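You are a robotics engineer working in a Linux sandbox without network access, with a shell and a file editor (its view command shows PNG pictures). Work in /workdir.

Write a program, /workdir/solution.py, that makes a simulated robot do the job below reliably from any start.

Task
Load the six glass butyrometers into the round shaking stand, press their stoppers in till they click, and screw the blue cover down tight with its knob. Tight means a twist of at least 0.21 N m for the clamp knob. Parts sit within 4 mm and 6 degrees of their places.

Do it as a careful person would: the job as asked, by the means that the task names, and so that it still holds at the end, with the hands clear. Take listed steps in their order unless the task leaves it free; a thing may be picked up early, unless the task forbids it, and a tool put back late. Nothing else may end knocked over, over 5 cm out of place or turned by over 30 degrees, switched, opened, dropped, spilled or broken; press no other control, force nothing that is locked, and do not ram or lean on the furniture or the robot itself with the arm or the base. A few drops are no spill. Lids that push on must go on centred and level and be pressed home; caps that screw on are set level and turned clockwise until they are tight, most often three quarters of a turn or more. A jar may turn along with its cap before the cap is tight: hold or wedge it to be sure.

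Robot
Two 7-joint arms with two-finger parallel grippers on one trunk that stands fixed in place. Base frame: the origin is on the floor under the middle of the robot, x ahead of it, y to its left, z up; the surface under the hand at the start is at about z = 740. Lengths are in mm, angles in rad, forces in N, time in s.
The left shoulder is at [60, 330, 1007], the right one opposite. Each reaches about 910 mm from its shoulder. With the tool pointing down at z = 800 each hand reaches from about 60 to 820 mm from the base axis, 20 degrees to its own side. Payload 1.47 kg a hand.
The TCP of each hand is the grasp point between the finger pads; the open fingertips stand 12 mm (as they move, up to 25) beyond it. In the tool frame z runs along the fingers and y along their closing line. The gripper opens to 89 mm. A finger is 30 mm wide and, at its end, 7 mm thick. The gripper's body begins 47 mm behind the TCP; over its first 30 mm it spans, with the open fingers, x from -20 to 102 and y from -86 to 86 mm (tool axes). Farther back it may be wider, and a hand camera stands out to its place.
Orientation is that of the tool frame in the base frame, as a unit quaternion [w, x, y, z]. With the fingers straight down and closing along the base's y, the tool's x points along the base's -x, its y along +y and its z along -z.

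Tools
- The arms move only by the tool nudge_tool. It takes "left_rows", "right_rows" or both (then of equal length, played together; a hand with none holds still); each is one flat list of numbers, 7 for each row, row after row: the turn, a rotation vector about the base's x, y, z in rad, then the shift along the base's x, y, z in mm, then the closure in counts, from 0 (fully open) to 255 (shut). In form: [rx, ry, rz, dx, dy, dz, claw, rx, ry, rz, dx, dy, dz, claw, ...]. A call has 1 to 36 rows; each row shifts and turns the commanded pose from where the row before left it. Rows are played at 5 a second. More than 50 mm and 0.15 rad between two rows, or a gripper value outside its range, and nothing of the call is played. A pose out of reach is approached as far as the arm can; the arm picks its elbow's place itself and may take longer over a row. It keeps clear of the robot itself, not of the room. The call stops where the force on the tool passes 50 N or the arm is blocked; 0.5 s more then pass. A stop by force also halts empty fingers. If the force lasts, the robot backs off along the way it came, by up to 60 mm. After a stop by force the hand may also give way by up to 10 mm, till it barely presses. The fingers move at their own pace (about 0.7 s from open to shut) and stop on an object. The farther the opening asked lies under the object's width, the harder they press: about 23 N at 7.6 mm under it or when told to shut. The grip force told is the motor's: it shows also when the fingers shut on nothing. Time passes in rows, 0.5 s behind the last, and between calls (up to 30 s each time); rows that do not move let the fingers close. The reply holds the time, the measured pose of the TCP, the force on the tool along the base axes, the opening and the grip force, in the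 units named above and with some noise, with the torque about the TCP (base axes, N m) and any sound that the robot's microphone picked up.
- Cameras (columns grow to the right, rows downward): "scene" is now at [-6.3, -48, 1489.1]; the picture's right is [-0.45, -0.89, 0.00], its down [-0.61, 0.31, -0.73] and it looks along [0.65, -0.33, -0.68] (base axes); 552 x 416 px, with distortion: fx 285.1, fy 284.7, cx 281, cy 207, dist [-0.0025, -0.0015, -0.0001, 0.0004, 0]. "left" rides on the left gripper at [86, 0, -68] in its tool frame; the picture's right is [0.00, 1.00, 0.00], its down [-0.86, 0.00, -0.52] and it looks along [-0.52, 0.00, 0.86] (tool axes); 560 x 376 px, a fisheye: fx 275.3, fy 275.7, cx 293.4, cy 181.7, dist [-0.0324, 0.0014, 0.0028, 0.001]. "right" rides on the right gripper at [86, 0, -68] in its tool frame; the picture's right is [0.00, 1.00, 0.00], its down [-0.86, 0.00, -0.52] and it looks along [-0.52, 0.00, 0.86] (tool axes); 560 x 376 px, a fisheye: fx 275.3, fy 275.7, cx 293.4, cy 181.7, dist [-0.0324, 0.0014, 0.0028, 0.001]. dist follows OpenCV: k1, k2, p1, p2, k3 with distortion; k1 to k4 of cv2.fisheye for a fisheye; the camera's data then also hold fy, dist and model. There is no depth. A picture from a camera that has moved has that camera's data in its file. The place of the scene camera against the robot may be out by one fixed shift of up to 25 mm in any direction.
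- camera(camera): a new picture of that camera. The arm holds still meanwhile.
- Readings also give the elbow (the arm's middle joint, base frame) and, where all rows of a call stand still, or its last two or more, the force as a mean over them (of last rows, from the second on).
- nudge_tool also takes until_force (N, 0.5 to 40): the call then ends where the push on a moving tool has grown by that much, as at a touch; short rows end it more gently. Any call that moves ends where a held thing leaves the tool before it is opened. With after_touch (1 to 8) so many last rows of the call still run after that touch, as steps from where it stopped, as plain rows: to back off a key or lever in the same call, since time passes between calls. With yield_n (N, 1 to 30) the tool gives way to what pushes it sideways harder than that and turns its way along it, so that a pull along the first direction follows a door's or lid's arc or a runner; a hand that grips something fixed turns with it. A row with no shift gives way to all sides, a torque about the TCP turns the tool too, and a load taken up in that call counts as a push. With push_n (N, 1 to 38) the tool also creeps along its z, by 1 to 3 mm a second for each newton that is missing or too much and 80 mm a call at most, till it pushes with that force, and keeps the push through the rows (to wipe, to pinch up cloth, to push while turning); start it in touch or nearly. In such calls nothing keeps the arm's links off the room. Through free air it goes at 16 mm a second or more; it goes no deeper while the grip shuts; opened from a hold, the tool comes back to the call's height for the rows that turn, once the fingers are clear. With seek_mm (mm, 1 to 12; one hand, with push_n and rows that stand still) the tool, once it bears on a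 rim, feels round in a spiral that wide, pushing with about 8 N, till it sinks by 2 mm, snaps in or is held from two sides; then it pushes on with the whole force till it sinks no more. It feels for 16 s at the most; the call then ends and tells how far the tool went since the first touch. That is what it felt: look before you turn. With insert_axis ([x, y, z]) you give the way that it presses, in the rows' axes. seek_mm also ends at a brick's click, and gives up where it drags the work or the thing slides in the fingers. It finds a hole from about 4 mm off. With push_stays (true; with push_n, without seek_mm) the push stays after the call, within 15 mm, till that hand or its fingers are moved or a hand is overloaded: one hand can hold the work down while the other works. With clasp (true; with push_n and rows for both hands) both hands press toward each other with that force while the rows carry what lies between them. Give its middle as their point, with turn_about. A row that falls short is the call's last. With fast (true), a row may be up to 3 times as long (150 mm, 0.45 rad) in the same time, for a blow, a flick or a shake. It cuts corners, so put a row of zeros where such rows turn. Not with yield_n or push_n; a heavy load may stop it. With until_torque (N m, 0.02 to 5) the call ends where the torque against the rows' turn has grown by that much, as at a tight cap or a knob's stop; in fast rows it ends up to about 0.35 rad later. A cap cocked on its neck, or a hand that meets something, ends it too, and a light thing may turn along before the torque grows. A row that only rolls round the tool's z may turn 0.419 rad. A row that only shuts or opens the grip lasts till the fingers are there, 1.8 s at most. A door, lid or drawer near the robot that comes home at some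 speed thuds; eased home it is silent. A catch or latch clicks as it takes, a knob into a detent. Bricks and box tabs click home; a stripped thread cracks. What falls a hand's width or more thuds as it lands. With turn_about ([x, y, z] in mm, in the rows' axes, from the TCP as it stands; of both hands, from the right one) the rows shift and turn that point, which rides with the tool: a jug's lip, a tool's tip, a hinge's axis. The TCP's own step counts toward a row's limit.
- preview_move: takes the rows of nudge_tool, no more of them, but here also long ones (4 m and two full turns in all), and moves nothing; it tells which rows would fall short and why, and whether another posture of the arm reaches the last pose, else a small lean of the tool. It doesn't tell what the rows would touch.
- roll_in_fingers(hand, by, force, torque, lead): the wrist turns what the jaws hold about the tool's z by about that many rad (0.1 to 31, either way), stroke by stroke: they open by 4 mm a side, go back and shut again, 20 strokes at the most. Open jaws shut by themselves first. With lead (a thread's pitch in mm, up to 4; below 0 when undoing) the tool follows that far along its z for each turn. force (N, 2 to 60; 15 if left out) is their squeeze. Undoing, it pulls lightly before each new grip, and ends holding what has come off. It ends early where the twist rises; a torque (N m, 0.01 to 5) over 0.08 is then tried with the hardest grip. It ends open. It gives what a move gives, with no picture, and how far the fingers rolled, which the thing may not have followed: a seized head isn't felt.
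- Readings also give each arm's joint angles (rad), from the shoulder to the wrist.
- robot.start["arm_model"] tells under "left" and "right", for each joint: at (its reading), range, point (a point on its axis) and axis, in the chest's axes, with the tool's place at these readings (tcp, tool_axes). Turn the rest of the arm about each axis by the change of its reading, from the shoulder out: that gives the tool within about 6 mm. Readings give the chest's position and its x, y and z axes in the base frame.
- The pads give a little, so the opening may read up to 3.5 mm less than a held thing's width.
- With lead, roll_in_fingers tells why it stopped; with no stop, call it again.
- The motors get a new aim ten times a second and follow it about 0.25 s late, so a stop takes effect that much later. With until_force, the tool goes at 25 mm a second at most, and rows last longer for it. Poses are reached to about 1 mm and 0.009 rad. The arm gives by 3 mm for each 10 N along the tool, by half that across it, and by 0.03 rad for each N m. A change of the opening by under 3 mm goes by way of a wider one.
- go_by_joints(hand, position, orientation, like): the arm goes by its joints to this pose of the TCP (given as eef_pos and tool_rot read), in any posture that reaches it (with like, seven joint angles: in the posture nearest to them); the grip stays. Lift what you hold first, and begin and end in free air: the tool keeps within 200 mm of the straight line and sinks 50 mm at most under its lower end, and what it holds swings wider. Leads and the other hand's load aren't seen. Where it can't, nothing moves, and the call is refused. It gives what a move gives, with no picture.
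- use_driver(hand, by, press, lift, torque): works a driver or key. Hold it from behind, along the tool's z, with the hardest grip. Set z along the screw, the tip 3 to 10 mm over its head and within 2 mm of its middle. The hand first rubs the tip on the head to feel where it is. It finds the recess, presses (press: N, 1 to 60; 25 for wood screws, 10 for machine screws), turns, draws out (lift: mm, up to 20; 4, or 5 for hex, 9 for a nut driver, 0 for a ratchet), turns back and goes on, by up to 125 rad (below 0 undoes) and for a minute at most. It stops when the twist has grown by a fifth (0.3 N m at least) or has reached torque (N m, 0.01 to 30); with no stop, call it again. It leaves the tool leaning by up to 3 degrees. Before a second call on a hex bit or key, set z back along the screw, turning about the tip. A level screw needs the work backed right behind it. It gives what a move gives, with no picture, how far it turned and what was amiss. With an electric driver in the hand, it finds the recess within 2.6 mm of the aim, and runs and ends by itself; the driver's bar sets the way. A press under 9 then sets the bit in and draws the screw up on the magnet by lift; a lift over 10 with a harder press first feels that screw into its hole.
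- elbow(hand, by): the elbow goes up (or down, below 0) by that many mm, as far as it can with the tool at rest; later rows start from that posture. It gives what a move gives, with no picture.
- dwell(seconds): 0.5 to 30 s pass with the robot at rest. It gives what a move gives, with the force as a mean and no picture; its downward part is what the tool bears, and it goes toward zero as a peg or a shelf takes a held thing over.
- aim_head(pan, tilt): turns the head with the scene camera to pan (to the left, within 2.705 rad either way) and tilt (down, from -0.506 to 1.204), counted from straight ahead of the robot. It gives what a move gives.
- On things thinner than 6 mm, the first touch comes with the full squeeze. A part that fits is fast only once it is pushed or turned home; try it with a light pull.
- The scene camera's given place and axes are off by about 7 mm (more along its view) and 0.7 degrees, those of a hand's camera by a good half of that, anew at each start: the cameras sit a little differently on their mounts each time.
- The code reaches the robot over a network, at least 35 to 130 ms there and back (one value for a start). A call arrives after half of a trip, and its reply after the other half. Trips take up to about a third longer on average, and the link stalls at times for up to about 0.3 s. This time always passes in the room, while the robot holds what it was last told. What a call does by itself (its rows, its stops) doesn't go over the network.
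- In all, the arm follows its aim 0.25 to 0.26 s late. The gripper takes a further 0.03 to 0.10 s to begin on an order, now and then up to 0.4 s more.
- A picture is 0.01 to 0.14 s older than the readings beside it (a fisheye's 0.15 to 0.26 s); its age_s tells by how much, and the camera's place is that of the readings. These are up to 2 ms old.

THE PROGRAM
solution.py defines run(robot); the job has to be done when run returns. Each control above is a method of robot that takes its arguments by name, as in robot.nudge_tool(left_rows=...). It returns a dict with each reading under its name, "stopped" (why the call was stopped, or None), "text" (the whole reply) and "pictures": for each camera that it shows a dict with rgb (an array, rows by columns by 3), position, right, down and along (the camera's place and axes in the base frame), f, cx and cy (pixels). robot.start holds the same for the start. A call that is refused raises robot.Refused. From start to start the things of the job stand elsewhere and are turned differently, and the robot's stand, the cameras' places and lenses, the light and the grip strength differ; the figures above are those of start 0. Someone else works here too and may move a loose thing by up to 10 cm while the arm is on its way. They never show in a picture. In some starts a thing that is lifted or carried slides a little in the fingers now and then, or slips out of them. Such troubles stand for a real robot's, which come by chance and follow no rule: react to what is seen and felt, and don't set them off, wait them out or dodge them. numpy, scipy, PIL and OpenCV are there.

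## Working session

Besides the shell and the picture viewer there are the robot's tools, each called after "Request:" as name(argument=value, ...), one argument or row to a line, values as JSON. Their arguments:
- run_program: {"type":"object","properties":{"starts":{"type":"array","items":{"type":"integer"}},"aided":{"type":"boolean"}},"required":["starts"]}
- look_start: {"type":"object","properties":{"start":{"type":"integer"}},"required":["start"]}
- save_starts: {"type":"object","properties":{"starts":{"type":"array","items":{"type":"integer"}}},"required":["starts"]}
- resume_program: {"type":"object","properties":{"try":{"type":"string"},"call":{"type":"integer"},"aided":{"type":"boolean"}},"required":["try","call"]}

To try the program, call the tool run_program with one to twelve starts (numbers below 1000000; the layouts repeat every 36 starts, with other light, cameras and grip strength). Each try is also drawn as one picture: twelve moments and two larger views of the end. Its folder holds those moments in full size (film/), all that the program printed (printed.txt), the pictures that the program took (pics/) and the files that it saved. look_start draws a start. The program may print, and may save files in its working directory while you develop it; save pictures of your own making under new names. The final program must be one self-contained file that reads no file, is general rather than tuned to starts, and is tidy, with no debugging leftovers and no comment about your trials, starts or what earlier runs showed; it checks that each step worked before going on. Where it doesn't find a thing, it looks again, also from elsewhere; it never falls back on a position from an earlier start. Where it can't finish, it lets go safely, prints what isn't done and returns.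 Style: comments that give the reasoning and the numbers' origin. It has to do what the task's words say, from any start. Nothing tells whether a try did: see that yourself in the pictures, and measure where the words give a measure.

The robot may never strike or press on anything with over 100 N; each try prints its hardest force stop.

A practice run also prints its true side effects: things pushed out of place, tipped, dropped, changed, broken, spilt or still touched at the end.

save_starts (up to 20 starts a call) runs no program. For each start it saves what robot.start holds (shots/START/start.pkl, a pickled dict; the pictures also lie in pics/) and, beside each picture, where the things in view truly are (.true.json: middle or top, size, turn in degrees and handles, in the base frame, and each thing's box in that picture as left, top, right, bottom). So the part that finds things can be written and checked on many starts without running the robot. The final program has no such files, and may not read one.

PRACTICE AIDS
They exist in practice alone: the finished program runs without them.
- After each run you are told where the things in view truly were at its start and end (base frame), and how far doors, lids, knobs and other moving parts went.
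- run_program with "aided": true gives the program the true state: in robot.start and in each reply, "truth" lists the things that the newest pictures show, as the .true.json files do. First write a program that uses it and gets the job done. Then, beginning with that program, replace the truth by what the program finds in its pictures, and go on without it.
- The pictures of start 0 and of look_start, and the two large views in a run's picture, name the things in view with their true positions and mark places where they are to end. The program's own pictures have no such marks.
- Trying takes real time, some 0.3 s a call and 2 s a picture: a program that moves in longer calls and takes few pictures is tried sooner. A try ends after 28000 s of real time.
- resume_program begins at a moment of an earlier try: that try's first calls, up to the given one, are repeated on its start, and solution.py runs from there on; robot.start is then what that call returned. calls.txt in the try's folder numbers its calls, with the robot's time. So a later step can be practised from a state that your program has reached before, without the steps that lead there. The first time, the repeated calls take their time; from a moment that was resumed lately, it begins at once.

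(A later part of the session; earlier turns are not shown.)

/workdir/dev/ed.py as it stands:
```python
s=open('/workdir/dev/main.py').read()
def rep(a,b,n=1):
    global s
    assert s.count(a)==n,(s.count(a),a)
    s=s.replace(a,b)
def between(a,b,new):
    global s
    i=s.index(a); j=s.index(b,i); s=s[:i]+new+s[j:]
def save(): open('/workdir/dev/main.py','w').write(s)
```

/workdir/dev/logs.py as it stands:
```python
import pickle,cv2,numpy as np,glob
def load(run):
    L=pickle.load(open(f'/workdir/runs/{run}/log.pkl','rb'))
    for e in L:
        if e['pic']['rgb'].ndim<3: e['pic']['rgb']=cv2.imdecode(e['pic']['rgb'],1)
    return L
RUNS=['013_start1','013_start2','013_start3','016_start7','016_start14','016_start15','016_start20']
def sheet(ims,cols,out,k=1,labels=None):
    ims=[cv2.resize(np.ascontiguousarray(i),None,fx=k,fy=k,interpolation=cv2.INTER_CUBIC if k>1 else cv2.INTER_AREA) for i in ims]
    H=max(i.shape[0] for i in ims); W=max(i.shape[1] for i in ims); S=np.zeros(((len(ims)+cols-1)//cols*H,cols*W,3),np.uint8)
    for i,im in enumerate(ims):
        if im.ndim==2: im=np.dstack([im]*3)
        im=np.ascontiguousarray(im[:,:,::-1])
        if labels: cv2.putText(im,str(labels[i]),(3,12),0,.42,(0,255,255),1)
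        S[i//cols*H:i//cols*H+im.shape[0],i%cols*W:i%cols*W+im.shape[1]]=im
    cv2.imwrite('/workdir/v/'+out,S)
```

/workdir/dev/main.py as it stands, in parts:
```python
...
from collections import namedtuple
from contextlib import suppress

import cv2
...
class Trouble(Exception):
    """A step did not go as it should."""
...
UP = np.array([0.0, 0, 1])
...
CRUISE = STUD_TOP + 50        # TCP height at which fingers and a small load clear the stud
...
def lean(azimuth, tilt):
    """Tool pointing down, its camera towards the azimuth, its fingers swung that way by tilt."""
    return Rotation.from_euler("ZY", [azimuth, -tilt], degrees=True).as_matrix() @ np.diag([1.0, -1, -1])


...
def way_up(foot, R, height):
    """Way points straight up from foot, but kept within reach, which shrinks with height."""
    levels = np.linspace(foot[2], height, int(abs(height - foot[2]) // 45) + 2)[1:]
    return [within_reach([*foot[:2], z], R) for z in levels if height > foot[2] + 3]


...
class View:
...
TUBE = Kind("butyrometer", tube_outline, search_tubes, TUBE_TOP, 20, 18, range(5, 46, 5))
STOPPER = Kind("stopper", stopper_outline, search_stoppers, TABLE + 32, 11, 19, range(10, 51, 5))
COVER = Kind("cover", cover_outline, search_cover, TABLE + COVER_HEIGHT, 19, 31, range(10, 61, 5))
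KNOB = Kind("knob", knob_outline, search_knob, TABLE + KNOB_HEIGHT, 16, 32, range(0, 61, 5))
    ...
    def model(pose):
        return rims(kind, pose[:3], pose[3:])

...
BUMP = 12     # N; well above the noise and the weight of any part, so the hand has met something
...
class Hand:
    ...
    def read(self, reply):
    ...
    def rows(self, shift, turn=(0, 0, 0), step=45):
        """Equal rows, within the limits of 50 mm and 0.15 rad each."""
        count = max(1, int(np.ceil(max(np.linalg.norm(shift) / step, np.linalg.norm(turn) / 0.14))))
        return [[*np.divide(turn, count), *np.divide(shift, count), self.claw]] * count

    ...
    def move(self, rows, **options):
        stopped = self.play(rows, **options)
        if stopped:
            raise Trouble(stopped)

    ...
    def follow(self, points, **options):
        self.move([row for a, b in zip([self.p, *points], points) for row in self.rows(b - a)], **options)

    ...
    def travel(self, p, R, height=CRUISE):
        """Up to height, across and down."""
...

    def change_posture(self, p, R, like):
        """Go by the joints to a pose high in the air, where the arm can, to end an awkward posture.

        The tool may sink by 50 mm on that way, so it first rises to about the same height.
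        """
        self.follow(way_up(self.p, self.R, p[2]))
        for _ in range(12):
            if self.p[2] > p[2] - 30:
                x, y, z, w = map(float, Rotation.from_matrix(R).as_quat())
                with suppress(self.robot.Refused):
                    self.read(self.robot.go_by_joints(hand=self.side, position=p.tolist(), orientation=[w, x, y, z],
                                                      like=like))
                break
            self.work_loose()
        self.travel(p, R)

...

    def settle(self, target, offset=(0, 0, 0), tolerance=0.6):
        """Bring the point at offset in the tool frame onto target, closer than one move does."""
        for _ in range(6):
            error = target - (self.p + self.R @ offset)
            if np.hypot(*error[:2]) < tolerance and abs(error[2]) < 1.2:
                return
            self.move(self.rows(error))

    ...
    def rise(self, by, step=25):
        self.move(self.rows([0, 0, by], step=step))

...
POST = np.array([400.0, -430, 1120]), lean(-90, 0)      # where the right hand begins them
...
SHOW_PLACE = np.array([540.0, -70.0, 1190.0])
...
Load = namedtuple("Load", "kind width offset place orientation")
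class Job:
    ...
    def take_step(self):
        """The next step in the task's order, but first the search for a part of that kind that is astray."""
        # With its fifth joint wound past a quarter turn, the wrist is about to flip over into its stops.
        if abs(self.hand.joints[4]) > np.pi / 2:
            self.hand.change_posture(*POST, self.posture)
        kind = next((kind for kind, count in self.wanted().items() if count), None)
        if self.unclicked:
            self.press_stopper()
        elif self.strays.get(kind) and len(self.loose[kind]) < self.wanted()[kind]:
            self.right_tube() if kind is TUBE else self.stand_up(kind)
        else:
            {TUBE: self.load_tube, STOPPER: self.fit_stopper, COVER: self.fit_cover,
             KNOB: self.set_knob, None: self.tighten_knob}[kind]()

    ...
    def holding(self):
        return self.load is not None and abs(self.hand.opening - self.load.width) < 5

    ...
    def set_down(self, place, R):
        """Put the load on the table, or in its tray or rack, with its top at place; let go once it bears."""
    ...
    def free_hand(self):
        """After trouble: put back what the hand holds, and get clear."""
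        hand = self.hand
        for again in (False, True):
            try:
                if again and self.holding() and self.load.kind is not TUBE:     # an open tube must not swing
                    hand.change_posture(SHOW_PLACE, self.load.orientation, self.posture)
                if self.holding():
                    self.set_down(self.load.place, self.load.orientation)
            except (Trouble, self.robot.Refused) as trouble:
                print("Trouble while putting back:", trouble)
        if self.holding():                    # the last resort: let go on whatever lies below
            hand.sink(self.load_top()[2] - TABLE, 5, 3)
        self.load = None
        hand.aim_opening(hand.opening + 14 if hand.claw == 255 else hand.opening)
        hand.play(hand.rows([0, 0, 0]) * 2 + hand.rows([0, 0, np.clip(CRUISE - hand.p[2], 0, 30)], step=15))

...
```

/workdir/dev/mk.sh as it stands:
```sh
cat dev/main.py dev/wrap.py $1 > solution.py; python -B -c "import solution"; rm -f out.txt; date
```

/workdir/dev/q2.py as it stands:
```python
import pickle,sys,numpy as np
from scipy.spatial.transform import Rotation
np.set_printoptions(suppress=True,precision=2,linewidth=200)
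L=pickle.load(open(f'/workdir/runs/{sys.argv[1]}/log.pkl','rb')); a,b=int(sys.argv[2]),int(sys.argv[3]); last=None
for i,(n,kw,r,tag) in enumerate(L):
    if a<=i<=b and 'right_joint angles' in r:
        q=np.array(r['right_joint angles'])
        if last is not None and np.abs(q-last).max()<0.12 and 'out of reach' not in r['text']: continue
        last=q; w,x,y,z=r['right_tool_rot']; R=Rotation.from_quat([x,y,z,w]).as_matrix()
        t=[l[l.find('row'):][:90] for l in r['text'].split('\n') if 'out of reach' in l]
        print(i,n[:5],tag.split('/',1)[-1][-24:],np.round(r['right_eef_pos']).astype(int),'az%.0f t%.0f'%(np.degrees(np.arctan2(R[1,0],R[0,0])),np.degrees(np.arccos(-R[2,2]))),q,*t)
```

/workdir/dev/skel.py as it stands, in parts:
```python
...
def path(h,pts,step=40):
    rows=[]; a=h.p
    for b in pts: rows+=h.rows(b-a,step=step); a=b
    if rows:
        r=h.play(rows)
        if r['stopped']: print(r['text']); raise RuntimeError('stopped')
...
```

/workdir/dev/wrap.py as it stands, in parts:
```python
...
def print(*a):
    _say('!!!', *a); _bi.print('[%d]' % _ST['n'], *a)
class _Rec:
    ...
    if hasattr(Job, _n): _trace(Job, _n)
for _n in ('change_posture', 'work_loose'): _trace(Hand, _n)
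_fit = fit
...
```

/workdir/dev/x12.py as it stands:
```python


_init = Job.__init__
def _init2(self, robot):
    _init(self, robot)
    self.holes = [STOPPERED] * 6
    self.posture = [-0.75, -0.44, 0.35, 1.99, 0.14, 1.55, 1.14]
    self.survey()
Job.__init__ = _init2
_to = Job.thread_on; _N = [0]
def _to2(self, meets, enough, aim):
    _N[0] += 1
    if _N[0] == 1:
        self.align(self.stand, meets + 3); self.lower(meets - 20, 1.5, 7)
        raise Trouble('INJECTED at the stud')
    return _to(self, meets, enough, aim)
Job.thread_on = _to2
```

```bash
cd /workdir/dev; python q2.py 041_start122 104 136 2>/dev/null; awk -F'[][ ]' '$2>=114 && $2<=135' ../runs/041_start122/out.txt | cut -c1-190 | head -30
```

```text
104 nudge fit_cover/carry [ 632 -282 1108] az-3 t60 [ 0.18 -0.17 -0.2   2.24 -1.21  0.06  1.2 ]
105 nudge fit_cover/carry [ 669 -356 1073] az-5 t60 [ 0.06  0.03 -0.28  2.08 -1.49 -0.13  1.43]
106 nudge fit_cover/carry [ 703 -427 1049] az-5 t60 [-0.59  0.25  0.3   1.78 -2.12 -0.17  1.96]
110 nudge fit_cover [ 700 -430 1030] az-6 t60 [-0.83  0.3   0.58  1.81 -2.28 -0.09  2.06]
114 nudge fit_cover/lower [ 699 -431 1007] az-6 t60 [-0.95  0.35  0.74  1.83 -2.4  -0.02  2.13]
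116 nudge free_hand/set_down/carry [ 700 -433 1060] az-6 t60 [-0.45  0.24  0.13  1.75 -2.15 -0.22  2.02]
117 nudge free_hand/set_down/carry [ 797 -353 1060] az-7 t60 [ 0.42  0.72 -0.89  1.18 -2.14 -0.49  2.59]
118 nudge free_hand/set_down/carry [ 835 -320 1060] az-8 t60 [ 0.28  1.09 -1.18  0.5  -2.07 -0.77  3.07] row 2 (row 2: joint 7 at its end (1 is at the shoulder); short by 40.0 mm and 0.017 rad)
119 nudge free_hand/change_posture [ 834 -320 1063] az-8 t60 [ 0.27  1.11 -1.24  0.46 -2.01 -0.8   3.08] row 1 (row 1: joint 7 at its end (1 is at the shoulder); short by 39.0 mm and 0.0 rad)
120 nudge hange_posture/work_loose [ 832 -321 1094] az18 t63 [ 0.33  1.07 -1.36  0.58 -1.85 -0.8   2.74]
122 nudge hange_posture/work_loose [ 832 -321 1154] az24 t69 [ 0.34  1.07 -1.61  0.56 -1.61 -0.83  2.72]
123 nudge hange_posture/work_loose [ 832 -322 1164] az24 t70 [ 0.34  1.06 -1.64  0.57 -1.58 -0.83  2.71] row 1 (row 1: the arm is stretched; short by 21.0 mm and 0.035 rad)
124 nudge free_hand/change_posture [ 638 -152 1182] az-0 t63 [ 1.34  1.09 -2.07  1.47 -1.83 -0.98  2.84]
125 nudge free_hand/change_posture [ 540  -71 1190] az-10 t60 [ 1.3   1.44 -2.54  1.48 -1.56 -1.5   3.06]
126 nudge free_hand/set_down [ 540  -73 1195] az-10 t60 [ 1.33  1.4  -2.51  1.46 -1.61 -1.46  3.07] row 1 (row 1: joint 7 at its end (1 is at the shoulder); short by 16.0 mm and 0.0 rad)
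127 nudge free_hand/set_down/carry [ 712 -145 1130] az-9 t60 [ 1.    1.24 -2.06  1.12 -1.62 -1.1   3.07] row 5 (row 5: joint 7 at its end (1 is at the shoulder); short by 22.0 mm and 0.0 rad)
128 nudge free_hand/set_down/carry [ 719 -148 1127] az-8 t60 [ 0.98  1.24 -2.05  1.11 -1.61 -1.09  3.05] row 1 (row 1: joint 7 at its end (1 is at the shoulder); short by 38.0 mm and 0.0 rad)
129 nudge free_hand [ 720 -148  953] az-8 t60 [ 1.21  1.51 -1.85  1.64 -1.31 -0.84  2.75]
130 nudge free_hand [ 721 -148  797] az-8 t60 [ 1.28  1.64 -1.54  1.78 -0.95 -0.6   2.49]
132 nudge survey/change_posture [ 723 -145 1121] az-8 t60 [ 1.01  0.26 -0.77  1.78 -0.89  0.33  1.22]
133 go_by survey/change_posture [ 400 -430 1120] az-90 t0 [-0.72 -0.43  0.33  1.99  0.13  1.56  1.15]
135 nudge survey [ 423 -443 1124] az-71 t11 [-0.65 -0.47  0.31  2.06  0.04  1.37  0.86]
136 nudge survey [ 437 -452 1125] az-58 t18 [-0.6  -0.51  0.28  2.14  0.01  1.21  0.66]
[114 720]    = lower False top [ 709.6 -432.5 1000.9] w 31.7
[114 720]  !!! Trouble: INJECTED at the stud
[114 720]  free_hand
[114 720]   set_down [ 937.2 -242.6  770. ] R(az-10,t60)
[115 721]    carry [ 937.2 -242.6  770. ] 790.0 R(az-10,t60) 1060.0
[118 725]   !!! Trouble while putting back: the right hand doesn't get to its place
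[118 725]   change_posture [ 540.  -70. 1190.] R(az-10,t60) [7]
[119 726]    work_loose
[120 728]    work_loose
[121 730]    work_loose
[122 732]    work_loose
[124 732]    REFUSED go_by_joints it found no way there; nothing moved
[126 736]   set_down [ 937.2 -242.6  770. ] R(az-10,t60)
[127 737]    carry [ 937.2 -242.6  770. ] 790.0 R(az-10,t60) 1060.0
[129 739]   !!! Trouble while putting back: the right hand doesn't get to its place
[131 754]      > nudge_tool {'until_force': 3} | row 34: touch | [] F [-0.3, -0.5, -2.2] z [720.8, -147.9, 797.1] 
[132 756]  survey
[132 756]   change_posture [ 400. -430. 1120.] R(az-90,t0) [7]
```

```bash
cd /workdir/dev; cat > e43.py <<'EOF'
exec(open('ed.py').read())
rep('''        # With its fifth joint wound past a quarter turn, the wrist is about to flip over into its stops.
        if abs(self.hand.joints[4]) > np.pi / 2:
''','''        if self.hand.wound_up():
''')
rep('''    def change_posture(self, p, R, like):''','''    def wound_up(self):
        """With its fifth joint past a quarter turn, the wrist is about to flip over and run into its stops."""
        return abs(self.joints[4]) > np.pi / 2

    def change_posture(self, p, R, like):''')
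rep('''                if again and self.holding() and self.load.kind is not TUBE:     # an open tube must not swing
                    hand.change_posture(SHOW_PLACE, self.load.orientation, self.posture)
''','''                # An open tube must not be swung about; the other parts may.
                if self.holding() and self.load.kind is not TUBE and (again or hand.wound_up()):
                    hand.change_posture(*POST, self.posture)
''')
save()
EOF
python e43.py; cd ..; sh dev/mk.sh dev/x12.py
```

```text
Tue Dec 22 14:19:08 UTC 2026
```

Request:
resume_program(
  try="036_start122",
  call=413,
  aided=true,
)

```text
start 122: the program ran to its end; ended at 1021 s after 356 calls; force stops 0; side effects: none; picture: runs/042_start122/film.png
truly, at the start (base frame, mm): shaking stand middle [711.0, -432.0, 865.0], turned -143.0 degrees; butyrometer middle [502.0, -446.0, 841.0], turned -135.0 degrees; butyrometer middle [442.0, -506.0, 841.0], turned -135.0 degrees; butyrometer middle [555.0, -499.0, 841.0], turned -135.0 degrees; butyrometer middle [495.0, -559.0, 841.0], turned -135.0 degrees; butyrometer middle [608.0, -552.0, 841.0], turned -135.0 degrees; butyrometer middle [548.0, -612.0, 841.0], turned -135.0 degrees; stand cover middle [861.0, -284.0, 755.0], turned -149.0 degrees; rubber stopper middle [646.0, -172.0, 759.0], turned -135.0 degrees; rubber stopper middle [688.0, -130.0, 759.0], turned -135.0 degrees; rubber stopper middle [682.0, -209.0, 759.0], turned -135.0 degrees; rubber stopper middle [725.0, -166.0, 759.0], turned -135.0 degrees; rubber stopper middle [719.0, -246.0, 759.0], turned -135.0 degrees; rubber stopper middle [762.0, -203.0, 759.0], turned -135.0 degrees; clamp knob middle [801.0, -99.0, 751.0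], turned -136.0 degrees
truly, at the end (base frame, mm): shaking stand middle [711.0, -432.0, 865.0], turned -143.0 degrees; butyrometer middle [705.0, -380.0, 841.0], turned -145.0 degrees; butyrometer middle [669.0, -463.0, 841.0], turned -135.0 degrees; butyrometer middle [760.0, -453.0, 841.0], turned -134.0 degrees; butyrometer middle [663.0, -411.0, 841.0], turned -85.0 degrees; butyrometer middle [753.0, -401.0, 841.0], turned -174.0 degrees; butyrometer middle [718.0, -483.0, 841.0], turned -92.0 degrees; stand cover middle [655.0, -288.0, 755.0], turned 126.0 degrees; rubber stopper middle [669.0, -463.0, 937.0], turned -116.0 degrees; rubber stopper middle [663.0, -411.0, 937.0], turned -115.0 degrees; rubber stopper middle [753.0, -401.0, 937.0], turned -115.0 degrees; rubber stopper middle [705.0, -380.0, 937.0], turned -165.0 degrees; rubber stopper middle [760.0, -453.0, 937.0], turned -135.0 degrees; rubber stopper middle [718.0, -483.0, 937.0], turned -155.0 degrees; clamp knob middle [801.0, -99.0, 751.0], turned -136.0 degrees
[112] Trouble: INJECTED at the stud
[117] Trouble while putting back: the right hand doesn't get to its place
[119] Trouble while putting back: the right hand doesn't get to its place
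[178] Trouble: no cover is to be seen
[235] Trouble: no cover is to be seen
[293] Trouble: no cover is to be seen
[353] Trouble: no cover is to be seen
[356] Not done: 1 cover(s) to put in, 1 knob(s) to put in, the knob to tighten.
```

```bash
cd /workdir/dev; python q2.py 042_start122 110 134 2>/dev/null | cut -c1-150; grep -n "set_down\|= lower\|REFUSED\|change_posture\|!!!\|pick \|TRUE" ../runs/042_start122/out.txt | cut -c1-170 | sed -n 4,30p
```

```text
110 nudge fit_cover [ 700 -429 1030] az-5 t60 [-0.83  0.3   0.58  1.8  -2.28 -0.1   2.05]
112 nudge fit_cover/lower [ 699 -431 1008] az-5 t60 [-0.95  0.36  0.73  1.83 -2.4  -0.02  2.12]
113 nudge free_hand/change_posture [ 701 -429 1118] az-5 t60 [ 0.09  0.26 -0.46  1.53 -2.37 -0.44  2.38]
114 nudge free_hand/change_posture [ 608 -431 1121] az-39 t44 [ 0.9   0.48 -1.53  1.5  -2.42 -0.88  3.05]
115 nudge free_hand/change_posture [ 533 -430 1121] az-58 t29 [ 0.68  1.09 -2.13  1.52 -1.82 -1.65  3.06] row 4 (row 4: joint 6, 7 at its end (1 is at
116 nudge free_hand/change_posture [ 530 -431 1120] az-58 t28 [ 0.68  1.09 -2.13  1.53 -1.83 -1.66  3.06] row 1 (row 1: joint 6, 7 at its end (1 is at
117 nudge free_hand/change_posture [ 526 -431 1120] az-59 t28 [ 0.69  1.09 -2.14  1.55 -1.84 -1.66  3.05] row 1 (row 1: joint 6, 7 at its end (1 is at
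118 nudge free_hand [ 526 -430  940] az-59 t28 [ 0.93  1.2  -1.87  2.08 -1.72 -1.25  2.85]
120 nudge survey/change_posture [ 522 -430 1121] az-59 t28 [ 0.72  1.07 -2.13  1.56 -1.87 -1.63  3.06]
121 go_by survey/change_posture [ 400 -430 1119] az-90 t0 [-0.72 -0.43  0.33  1.99  0.14  1.56  1.14]
123 nudge survey [ 422 -442 1124] az-71 t11 [-0.65 -0.48  0.31  2.07  0.05  1.37  0.86]
124 nudge survey [ 439 -453 1127] az-58 t18 [-0.61 -0.5   0.28  2.13  0.    1.22  0.66]
125 nudge survey [ 455 -461 1128] az-45 t25 [-0.55 -0.54  0.23  2.21 -0.02  1.04  0.45]
126 nudge survey [ 470 -470 1131] az-30 t31 [-0.48 -0.56  0.16  2.29 -0.03  0.87  0.22]
129 nudge survey [ 515 -412 1130] az-30 t31 [-0.48 -0.45  0.32  2.19 -0.07  0.87  0.4 ]
130 nudge survey [ 558 -351 1129] az-30 t31 [-0.49 -0.32  0.48  2.06 -0.16  0.9   0.6 ]
133 nudge survey [ 622 -261 1120] az-30 t31 [-0.47 -0.02  0.71  1.78 -0.43  1.    0.94]
134 nudge survey [ 641 -231 1119] az-30 t31 [-0.4   0.11  0.75  1.67 -0.55  1.08  1.04]
19:[42 626]   change_posture [ 400. -430. 1120.] R(az-90,t0) [7]
30:[60 650]   = survey None stand [ 710.4 -431.8] -23.4 TRUE [711.0, -432.0] -143.0
40:[73 668]    = stopper_heights [950.3 950.6 950.7 951.2 950.6 951. ] stand [ 710.3 -432. ] -23.4 TRUE [711.0, -432.0] -143.0
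41:[73 668]   pick cover [ 937.8 -242.5] R(az-10,t60)
45:[88 695]    = pick None top [ 937.  -241.5  794.4] w 31.9
51:[94 702]    = measure_load True top [ 541.2  -68.9 1189. ] w 31.9 TRUE [543.0, -68.0, 1174.0] [1159.0, 1189.0] tilt 0 yaw -138.0
61:[105 715]    = measure_load True top [ 708.4 -432.3 1040.5] w 31.9 TRUE [710.0, -432.0, 1026.0] [1011.0, 1041.0] tilt 0 yaw -143.0
63:[112 724]    = lower False top [ 709.9 -433.4 1000.7] w 31.9
64:[112 724]  !!! Trouble: INJECTED at the stud
66:[112 724]   change_posture [ 400. -430. 1120.] R(az-90,t0) [7]
67:[114 726]    REFUSED go_by_joints it found no way there; nothing moved
68:[117 731]   !!! Trouble while putting back: the right hand doesn't get to its place
69:[117 731]   change_posture [ 400. -430. 1120.] R(az-90,t0) [7]
70:[118 731]    REFUSED go_by_joints it found no way there; nothing moved
71:[119 732]   !!! Trouble while putting back: the right hand doesn't get to its place
74:[121 741]   change_posture [ 400. -430. 1120.] R(az-90,t0) [7]
93:[165 792]   = survey None stand [ 710.4 -431.9] -23.5 TRUE [711.0, -432.0] -143.0
103:[178 809]    = stopper_heights [950.5 950.1 949.7 949.7 949.9 950. ] stand [ 710.3 -432. ] -23.5 TRUE [711.0, -432.0] -143.0
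104:[178 809]  !!! Trouble: no cover is to be seen
107:[179 810]   change_posture [ 400. -430. 1120.] R(az-90,t0) [7]
126:[222 858]   = survey None stand [ 710.4 -431.9] -23.5 TRUE [711.0, -432.0] -143.0
136:[235 877]    = stopper_heights [950.  950.  949.5 949.1 949.6 950. ] stand [ 710.2 -432. ] -23.5 TRUE [711.0, -432.0] -143.0
137:[235 877]  !!! Trouble: no cover is to be seen
140:[236 879]   change_posture [ 400. -430. 1120.] R(az-90,t0) [7]
159:[280 928]   = survey None stand [ 710.4 -432. ] -23.4 TRUE [711.0, -432.0] -143.0
169:[293 947]    = stopper_heights [951.1 950.9 950.  950.3 950.2 951. ] stand [ 710.5 -431.9] -23.5 TRUE [711.0, -432.0] -143.0
170:[293 947]  !!! Trouble: no cover is to be seen
```

```bash
cd /workdir/dev; head -2 ../runs/042_start122/calls.txt; wc -l ../runs/042_start122/calls.txt; python - <<'EOF'
import pickle,glob,numpy as np
from scipy.spatial.transform import Rotation
np.set_printoptions(suppress=True,precision=2,linewidth=200)
o=[]
for f in sorted(glob.glob('/workdir/runs/0[23]*/log.pkl')):
    try: L=pickle.load(open(f,'rb'))
    except Exception: continue
    E=[e[2] for e in L if len(e)==4 and 'fit_cover/thread_on' in e[3] and 'right_joint angles' in e[2]]
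    if not E: continue
    r=E[-1]; w,x,y,z=r['right_tool_rot']; R=Rotation.from_quat([x,y,z,w]).as_matrix(); q=r['right_joint angles']
    o.append((round(np.degrees(np.arccos(-R[2,2]))/5)*5,round(np.degrees(np.arctan2(R[1,0],R[0,0]))),round(r['right_eef_pos'][0]),round(q[4],1),round(q[5],1)))
o.sort(); print(len(o)); print([x for x in o if x[0]>=50 or abs(x[3])>1.3]); print(np.unique([x[0] for x in o],return_counts=True))
EOF
cat > x13.py <<'EOF'


def run(robot):
    job = Job(robot); hand = job.hand; hand.claw = 255
    def show(t): _bi.print(t, hand.p.round(), np.round(hand.joints, 2).tolist())
    show('start')
    R = lean(-10, 60); p = np.array([929., -239, 800])
    try:
        hand.rise(20); hand.travel(SHOW_PLACE, lean(0, 60), CRUISE + 20); show('show')
        hand.travel(p + 100 * UP, R, CRUISE + 20); show('place')
    except Trouble as e: show(str(e))
EOF
cd ..; sh dev/mk.sh dev/x13.py
```

```text
1 2.6 s nudge_tool
2 5.6 s nudge_tool
767 ../runs/042_start122/calls.txt
50
[(40, -18, 704, 1.5, 0.8), (45, -25, 714, 1.4, 0.6), (45, -15, 675, 1.5, 0.6), (50, -38, 666, 0.6, 0.2), (50, -18, 689, 1.6, 0.4), (50, -6, 653, -0.0, -0.2), (50, -5, 652, 1.6, 0.1), (50, 0, 647, 1.4, 0.0), (50, 0, 668, 0.4, -0.1), (50, 1, 667, 1.5, 0.1), (50, 6, 662, 0.7, -0.1), (55, -35, 652, 0.3, -0.0), (55, -30, 657, 0.7, -0.1), (55, -13, 647, 0.5, -0.3), (55, -9, 663, 2.2, -0.0), (55, -4, 641, 1.1, -0.5), (55, -2, 652, 2.3, -0.0), (55, -1, 653, 2.2, -0.0), (55, 6, 652, 1.9, 0.1), (55, 10, 642, 1.8, 0.1), (55, 11, 670, 1.7, 0.1), (60, -32, 654, 0.7, -0.1), (60, -30, 642, 1.0, -0.3), (60, -29, 654, 0.5, -0.2), (60, -19, 641, 0.2, -0.4), (60, -14, 628, 0.8, -0.6), (60, -5, 699, -2.6, 0.1)]
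(array([35, 40, 45, 50, 55, 60]), array([ 4,  6, 16,  8, 10,  6]))
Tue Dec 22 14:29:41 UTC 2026
```

Request:
resume_program(
  try="042_start122",
  call=525,
)

```text
start 122: the program ran to its end; ended at 735 s after 7 calls; force stops 0; side effects: fat cover is still touched; picture: runs/043_start122/film.png
truly, at the start (base frame, mm): shaking stand middle [711.0, -432.0, 865.0], turned -143.0 degrees; butyrometer middle [502.0, -446.0, 841.0], turned -135.0 degrees; butyrometer middle [442.0, -506.0, 841.0], turned -135.0 degrees; butyrometer middle [555.0, -499.0, 841.0], turned -135.0 degrees; butyrometer middle [495.0, -559.0, 841.0], turned -135.0 degrees; butyrometer middle [608.0, -552.0, 841.0], turned -135.0 degrees; butyrometer middle [548.0, -612.0, 841.0], turned -135.0 degrees; stand cover middle [861.0, -284.0, 755.0], turned -149.0 degrees; rubber stopper middle [646.0, -172.0, 759.0], turned -135.0 degrees; rubber stopper middle [688.0, -130.0, 759.0], turned -135.0 degrees; rubber stopper middle [682.0, -209.0, 759.0], turned -135.0 degrees; rubber stopper middle [725.0, -166.0, 759.0], turned -135.0 degrees; rubber stopper middle [719.0, -246.0, 759.0], turned -135.0 degrees; rubber stopper middle [762.0, -203.0, 759.0], turned -135.0 degrees; clamp knob middle [801.0, -99.0, 751.0], turned -136.0 degrees
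truly, at the end (base frame, mm): shaking stand middle [711.0, -432.0, 865.0], turned -143.0 degrees; butyrometer middle [705.0, -380.0, 841.0], turned -145.0 degrees; butyrometer middle [669.0, -463.0, 841.0], turned -135.0 degrees; butyrometer middle [760.0, -453.0, 841.0], turned -134.0 degrees; butyrometer middle [663.0, -411.0, 841.0], turned -85.0 degrees; butyrometer middle [753.0, -401.0, 841.0], turned -174.0 degrees; butyrometer middle [718.0, -483.0, 841.0], turned -92.0 degrees; stand cover middle [778.0, -165.0, 1089.0], turned -144.0 degrees; rubber stopper middle [669.0, -463.0, 937.0], turned -116.0 degrees; rubber stopper middle [663.0, -411.0, 937.0], turned -115.0 degrees; rubber stopper middle [753.0, -401.0, 937.0], turned -115.0 degrees; rubber stopper middle [705.0, -380.0, 937.0], turned -165.0 degrees; rubber stopper middle [760.0, -453.0, 937.0], turned -135.0 degrees; rubber stopper middle [718.0, -483.0, 937.0], turned -155.0 degrees; clamp knob middle [801.0, -99.0, 751.0], turned -136.0 degrees; pump cap middle [993.0, -4.0, 780.0], turned -135.0 degrees
start [ 699. -431. 1007.] [-0.95, 0.36, 0.74, 1.83, -2.4, -0.02, 2.12]
show [ 542.  -72. 1189.] [1.75, 0.97, -2.09, 1.59, -2.09, -0.95, 2.97]
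the right hand doesn't get to its place [ 766. -163. 1111.] [0.78, 1.2, -1.92, 0.87, -1.58, -1.02, 3.07]
```

```bash
cd /workdir/dev; python q2.py 043_start122 0 20 2>/dev/null | cut -c1-150
```

```text
(no output)
```

```bash
cd /workdir/dev; cat > e44.py <<'EOF'
exec(open('ed.py').read())
between('''    def wound_up(self):''','''    def settle(self, target,''','''    def joint_effects(self):
        """The shift of the TCP and the turn of the tool for a radian of each joint, as the arm stands."""
        axes, points = np.array(self.model["axis"], float), np.array([*self.model["point"], self.model["tcp"]], float)
        for i, angle in enumerate(np.subtract(self.joints, self.model["at"])):
            turn = Rotation.from_rotvec(angle * axes[i])
            axes[i:], points[i:] = turn.apply(axes[i:]), points[i] + turn.apply(points[i:] - points[i])
        return np.cross(axes, points[-1] - points[:-1]).T, axes.T

    def climb(self, height):
        """Up to about this height, even with a joint at its end: that one is then eased back
        by 0.2 rad while the others lift the tool, which turns as it must."""
        self.follow(way_up(self.p, self.R, height))
        low, high = np.transpose(self.model["range"])
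        for _ in range(12):
            if self.p[2] > height - 30:
                return
            shifts, turns = self.joint_effects()
            change = np.clip(self.joints, low + 0.2, high - 0.2) - self.joints
            free = change == 0
            change[free] = np.linalg.lstsq(shifts[:, free], 30 * UP - shifts @ change, rcond=None)[0]
            self.move(self.rows(30 * UP, turns @ change), until_force=BUMP)
        raise Trouble("the %s hand doesn't get up" % self.side)

    def wound_up(self):
        """With its fifth joint past a quarter turn, the wrist is about to flip over and run into its stops."""
        return abs(self.joints[4]) > np.pi / 2

    def unwind(self):
        """Bend the wrist the usual way, then turn its fifth joint back against the last one.
        The tool meanwhile swings up and round the line of the forearm."""
        for _ in range(20):
            if abs(self.joints[4]) < 0.8:
                return
            wrist = [0, 0.15, 0] if self.joints[5] < 0.3 else 0.3 * np.sign(self.joints[4]) * np.array([-1, 0, 1])
            shifts, turns = self.joint_effects()
            self.move(self.rows(shifts[:, 4:] @ wrist, turns[:, 4:] @ wrist), until_force=BUMP)

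    def change_posture(self, p, R, like):
        """Take the empty hand to a pose high in the air by the joints, which ends any awkward posture."""
        self.climb(p[2])      # on that way the tool may sink by 50 mm
        x, y, z, w = map(float, Rotation.from_matrix(R).as_quat())
        try:
            self.read(self.robot.go_by_joints(hand=self.side, position=p.tolist(), orientation=[w, x, y, z], like=like))
        except self.robot.Refused:
            self.unwind()
        self.travel(p, R)

''')
rep('from contextlib import suppress\n','')
rep('''                    hand.change_posture(*POST, self.posture)
                if self.holding():''','''                    hand.climb(CRUISE + 100)
                    hand.unwind()
                if self.holding():''')
save()
EOF
python e44.py; awk 'length>120{print FNR": "length}' main.py; sed -i "s/('change_posture', 'work_loose')/('change_posture', 'climb', 'unwind')/" wrap.py; sed -i 's/<0.12 and/<0.1 and/' q2.py
cat > x13.py <<'EOF'


def run(robot):
    rec = _Rec(robot)
    job = Job(rec); hand = job.hand; hand.claw = 255
    R = lean(-10, 60)
    job.load = Load(COVER, 31, hand.R.T @ (np.array([709.9, -433.4, 1000.7]) - hand.p), np.array([937.2, -242.6, 770.]), R)
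    job.stand = np.array([710.3, -432, 0.]); job.loose = {k: [] for k in (TUBE, STOPPER, COVER, KNOB)}
    try:
        if JAM:
            try: job.set_down(job.load.place, R)
            except Trouble as e: print('first', e)
        job.free_hand()
    finally: _pk.dump(_LOG, open('log.pkl', 'wb'))
JAM = False
EOF
cd ..; sh dev/mk.sh dev/x13.py
```

```text
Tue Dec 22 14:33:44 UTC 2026
```

Request:
resume_program(
  try="042_start122",
  call=525,
)

```text
start 122: the program ran to its end; ended at 774 s after 25 calls; force stops 0; side effects: none; picture: runs/044_start122/film.png
truly, at the start (base frame, mm): shaking stand middle [711.0, -432.0, 865.0], turned -143.0 degrees; butyrometer middle [502.0, -446.0, 841.0], turned -135.0 degrees; butyrometer middle [442.0, -506.0, 841.0], turned -135.0 degrees; butyrometer middle [555.0, -499.0, 841.0], turned -135.0 degrees; butyrometer middle [495.0, -559.0, 841.0], turned -135.0 degrees; butyrometer middle [608.0, -552.0, 841.0], turned -135.0 degrees; butyrometer middle [548.0, -612.0, 841.0], turned -135.0 degrees; stand cover middle [861.0, -284.0, 755.0], turned -149.0 degrees; rubber stopper middle [646.0, -172.0, 759.0], turned -135.0 degrees; rubber stopper middle [688.0, -130.0, 759.0], turned -135.0 degrees; rubber stopper middle [682.0, -209.0, 759.0], turned -135.0 degrees; rubber stopper middle [725.0, -166.0, 759.0], turned -135.0 degrees; rubber stopper middle [719.0, -246.0, 759.0], turned -135.0 degrees; rubber stopper middle [762.0, -203.0, 759.0], turned -135.0 degrees; clamp knob middle [801.0, -99.0, 751.0], turned -136.0 degrees
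truly, at the end (base frame, mm): shaking stand middle [711.0, -432.0, 865.0], turned -143.0 degrees; butyrometer middle [705.0, -380.0, 841.0], turned -145.0 degrees; butyrometer middle [669.0, -463.0, 841.0], turned -135.0 degrees; butyrometer middle [760.0, -453.0, 841.0], turned -134.0 degrees; butyrometer middle [663.0, -411.0, 841.0], turned -85.0 degrees; butyrometer middle [753.0, -401.0, 841.0], turned -174.0 degrees; butyrometer middle [718.0, -483.0, 841.0], turned -92.0 degrees; stand cover middle [938.0, -241.0, 755.0], turned -148.0 degrees; rubber stopper middle [669.0, -463.0, 937.0], turned -116.0 degrees; rubber stopper middle [663.0, -411.0, 937.0], turned -115.0 degrees; rubber stopper middle [753.0, -401.0, 937.0], turned -115.0 degrees; rubber stopper middle [705.0, -380.0, 937.0], turned -165.0 degrees; rubber stopper middle [760.0, -453.0, 937.0], turned -135.0 degrees; rubber stopper middle [718.0, -483.0, 937.0], turned -155.0 degrees; clamp knob middle [801.0, -99.0, 751.0], turned -136.0 degrees; pump cap middle [993.0, -4.0, 780.0], turned -135.0 degrees
```

```bash
cd /workdir/dev; python q2.py 044_start122 0 50 2>/dev/null | cut -c1-140 | sed 's/nudge //; s/free_hand//'; grep "!!!\|= lower" ../runs/044_start122/out.txt
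```

```text
0 start  [ 699 -431 1007] az-5 t60 [-0.95  0.36  0.73  1.83 -2.4  -0.02  2.12]
1 /climb [ 701 -427 1137] az-5 t60 [ 0.14  0.28 -0.52  1.45 -2.44 -0.5   2.48]
2 /unwind [ 723 -455 1160] az-4 t67 [ 0.15  0.29 -0.55  1.43 -2.43 -0.36  2.48]
3 /unwind [ 740 -480 1182] az-0 t74 [ 0.15  0.29 -0.55  1.44 -2.38 -0.2   2.44]
4 /unwind [ 753 -507 1208] az10 t81 [ 0.09  0.29 -0.47  1.44 -2.37 -0.03  2.4 ]
5 /unwind [ 760 -534 1236] az46 t88 [ 0.13  0.31 -0.53  1.41 -2.39  0.1   2.45]
6 /unwind [ 763 -555 1267] az100 t95 [ 0.13  0.33 -0.54  1.4  -2.38  0.24  2.44]
7 /unwind [ 760 -576 1296] az122 t102 [ 0.13  0.34 -0.54  1.39 -2.37  0.39  2.44]
8 /unwind [ 756 -583 1292] az106 t98 [ 0.16  0.34 -0.58  1.4  -2.08  0.4   2.17]
9 /unwind [ 754 -587 1287] az72 t93 [ 0.17  0.35 -0.58  1.4  -1.79  0.43  1.88]
10 /unwind [ 751 -591 1279] az19 t87 [ 0.14  0.34 -0.53  1.39 -1.5   0.47  1.58]
11 /unwind [ 749 -592 1266] az-7 t79 [ 0.09  0.34 -0.46  1.38 -1.24  0.5   1.3 ]
12 /unwind [ 749 -589 1252] az-16 t71 [ 0.02  0.34 -0.36  1.36 -0.98  0.55  1.01]
13 /unwind [ 750 -581 1234] az-19 t62 [-0.06  0.34 -0.26  1.33 -0.73  0.6   0.73]
15 /set_down/carry [ 818 -444 1175] az-16 t61 [ 0.05  0.46 -0.19  1.31 -0.73  0.51  0.82]
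16 /set_down/carry [ 907 -269 1078] az-11 t60 [ 0.15  0.84 -0.09  0.97 -0.67  0.4   0.83]
17 /set_down/carry [ 923 -238 1060] az-10 t60 [ 0.15  0.97 -0.05  0.81 -0.62  0.43  0.77]
19 /set_down/carry [ 930 -240  796] az-10 t60 [ 0.21  1.48 -0.4   0.62 -0.67  0.13  1.18]
24 /set_down [ 926 -237  816] az-10 t60 [ 0.25  1.38 -0.43  0.74 -0.68  0.1   1.22]
[22 770]     = lower True top [ 937.5 -241.7  769.9] w 32.0
```

```bash
cd /workdir; sed -i 's/^JAM = False/JAM = True/' dev/x13.py; sh dev/mk.sh dev/x13.py
```

```text
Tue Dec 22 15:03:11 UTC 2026
```

Request:
resume_program(
  try="042_start122",
  call=525,
)

```text
start 122: the program ran to its end; ended at 781 s after 30 calls; force stops 0; side effects: none; picture: runs/045_start122/film.png
truly, at the start (base frame, mm): shaking stand middle [711.0, -432.0, 865.0], turned -143.0 degrees; butyrometer middle [502.0, -446.0, 841.0], turned -135.0 degrees; butyrometer middle [442.0, -506.0, 841.0], turned -135.0 degrees; butyrometer middle [555.0, -499.0, 841.0], turned -135.0 degrees; butyrometer middle [495.0, -559.0, 841.0], turned -135.0 degrees; butyrometer middle [608.0, -552.0, 841.0], turned -135.0 degrees; butyrometer middle [548.0, -612.0, 841.0], turned -135.0 degrees; stand cover middle [861.0, -284.0, 755.0], turned -149.0 degrees; rubber stopper middle [646.0, -172.0, 759.0], turned -135.0 degrees; rubber stopper middle [688.0, -130.0, 759.0], turned -135.0 degrees; rubber stopper middle [682.0, -209.0, 759.0], turned -135.0 degrees; rubber stopper middle [725.0, -166.0, 759.0], turned -135.0 degrees; rubber stopper middle [719.0, -246.0, 759.0], turned -135.0 degrees; rubber stopper middle [762.0, -203.0, 759.0], turned -135.0 degrees; clamp knob middle [801.0, -99.0, 751.0], turned -136.0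 degrees
truly, at the end (base frame, mm): shaking stand middle [711.0, -432.0, 865.0], turned -143.0 degrees; butyrometer middle [705.0, -380.0, 841.0], turned -145.0 degrees; butyrometer middle [669.0, -463.0, 841.0], turned -135.0 degrees; butyrometer middle [760.0, -453.0, 841.0], turned -134.0 degrees; butyrometer middle [663.0, -411.0, 841.0], turned -85.0 degrees; butyrometer middle [753.0, -401.0, 841.0], turned -174.0 degrees; butyrometer middle [718.0, -483.0, 841.0], turned -92.0 degrees; stand cover middle [938.0, -243.0, 755.0], turned -148.0 degrees; rubber stopper middle [669.0, -463.0, 937.0], turned -116.0 degrees; rubber stopper middle [663.0, -411.0, 937.0], turned -115.0 degrees; rubber stopper middle [753.0, -401.0, 937.0], turned -115.0 degrees; rubber stopper middle [705.0, -380.0, 937.0], turned -165.0 degrees; rubber stopper middle [760.0, -453.0, 937.0], turned -135.0 degrees; rubber stopper middle [718.0, -483.0, 937.0], turned -155.0 degrees; clamp knob middle [801.0, -99.0, 751.0], turned -136.0 degrees; leaflet middle [996.0, -486.0, 873.0], turned -145.0 degrees
[4] first the right hand doesn't get to its place
```

```bash
cd /workdir/dev; python q2.py 045_start122 0 60 2>/dev/null | cut -c1-100 | sed 's/nudge //; s/free_hand//' | awk 'NR%3==0'; grep "!!!\|= lower" ../runs/045_start122/out.txt; cd ..; sh dev/mk.sh dev/x12.py
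```

```text
2 set_down/carry [ 698 -433 1062] az-5 t60 [-0.49  0.23  0.16  1.78 -2.08 -0.23  1.93]
5 /climb [ 836 -317 1062] az-8 t60 [ 0.28  1.1  -1.21  0.48 -2.05 -0.78  3.08] row 1 
9 /unwind [ 852 -325 1155] az19 t73 [ 0.33  1.11 -1.65  0.54 -1.58 -0.73  2.82] row 2
12 /unwind [ 879 -343 1202] az56 t86 [ 0.38  1.12 -1.66  0.67 -1.44 -0.5   2.65] row 
15 /unwind [ 889 -398 1300] az135 t109 [ 0.39  1.1  -1.56  0.74 -1.3  -0.01  2.41]
18 /unwind [ 869 -439 1363] az140 t118 [ 0.3   1.06 -1.38  0.63 -1.07  0.36  2.04]
21 /set_down [ 872 -445 1352] az130 t106 [ 0.14  1.05 -1.    0.37 -0.75  0.56  1.42] 
24 /set_down/carry [ 931 -238  797] az-11 t60 [ 0.24  1.49 -0.47  0.62 -0.49  0.11  1
[4 729]  !!! first the right hand doesn't get to its place
[27 777]     = lower True top [ 936.7 -244.5  769.6] w 32.0
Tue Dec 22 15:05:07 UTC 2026
```

Request:
resume_program(
  try="036_start122",
  call=413,
)

```text
start 122: the program ran to its end; ended at 1131 s after 274 calls; force stops 0; side effects: none; picture: runs/046_start122/film.png
truly, at the start (base frame, mm): shaking stand middle [711.0, -432.0, 865.0], turned -143.0 degrees; butyrometer middle [502.0, -446.0, 841.0], turned -135.0 degrees; butyrometer middle [442.0, -506.0, 841.0], turned -135.0 degrees; butyrometer middle [555.0, -499.0, 841.0], turned -135.0 degrees; butyrometer middle [495.0, -559.0, 841.0], turned -135.0 degrees; butyrometer middle [608.0, -552.0, 841.0], turned -135.0 degrees; butyrometer middle [548.0, -612.0, 841.0], turned -135.0 degrees; stand cover middle [861.0, -284.0, 755.0], turned -149.0 degrees; rubber stopper middle [646.0, -172.0, 759.0], turned -135.0 degrees; rubber stopper middle [688.0, -130.0, 759.0], turned -135.0 degrees; rubber stopper middle [682.0, -209.0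, 759.0], turned -135.0 degrees; rubber stopper middle [725.0, -166.0, 759.0], turned -135.0 degrees; rubber stopper middle [719.0, -246.0, 759.0], turned -135.0 degrees; rubber stopper middle [762.0, -203.0, 759.0], turned -135.0 degrees; clamp knob middle [801.0, -99.0, 751.0], turned -136.0 degrees
truly, at the end (base frame, mm): shaking stand middle [711.0, -432.0, 865.0], turned -144.0 degrees; butyrometer middle [706.0, -380.0, 841.0], turned -145.0 degrees; butyrometer middle [669.0, -463.0, 841.0], turned -135.0 degrees; butyrometer middle [759.0, -454.0, 841.0], turned -135.0 degrees; butyrometer middle [663.0, -411.0, 841.0], turned -85.0 degrees; butyrometer middle [753.0, -402.0, 841.0], turned -174.0 degrees; butyrometer middle [717.0, -483.0, 841.0], turned -92.0 degrees; stand cover middle [711.0, -432.0, 960.0], turned -143.0 degrees; rubber stopper middle [669.0, -463.0, 937.0], turned -116.0 degrees; rubber stopper middle [663.0, -411.0, 937.0], turned -116.0 degrees; rubber stopper middle [753.0, -402.0, 937.0], turned -116.0 degrees; rubber stopper middle [706.0, -380.0, 937.0], turned -165.0 degrees; rubber stopper middle [759.0, -454.0, 937.0], turned -136.0 degrees; rubber stopper middle [717.0, -483.0, 937.0], turned -155.0 degrees; clamp knob middle [711.0, -432.0, 987.0], turned -173.0 degrees
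[107] Trouble: INJECTED at the stud
[274] Done: six butyrometers loaded and stoppered, the cover on and its knob tight.
```

```bash
cd /workdir; cp dev/main.py solution.py; ls runs/036_start125/pics | grep png | tail -30 | sed 's/.png//' | tr '\n' ' '; cd dev; python - <<'EOF'
import cv2,glob,os
from logs import sheet
P=sorted(glob.glob('/workdir/runs/036_start125/pics/*.png')); P=[p for p in P if '/000_' not in p]
k=[i for i,p in enumerate(P) if 'left' in p]
idx=[k[0]-2,k[0]-1,k[0],k[0]+1,k[0]+2,k[0]+5,k[1]-1,k[1],k[1]+2]
sheet([cv2.imread(P[i])[:,:,::-1] for i in idx],3,'f4.png',0.8,[os.path.basename(P[i]) for i in idx])
EOF
```

```text
503_right 515_right 536_right 541_right 547_right 560_right 563_left 569_right 577_right 582_right 586_right 591_right 595_right 599_right 604_right 631_right 635_right 640_right 645_right 653_right 659_right 668_right 672_left 682_right 687_right 691_right 700_right 723_right 739_right 756_right 
```

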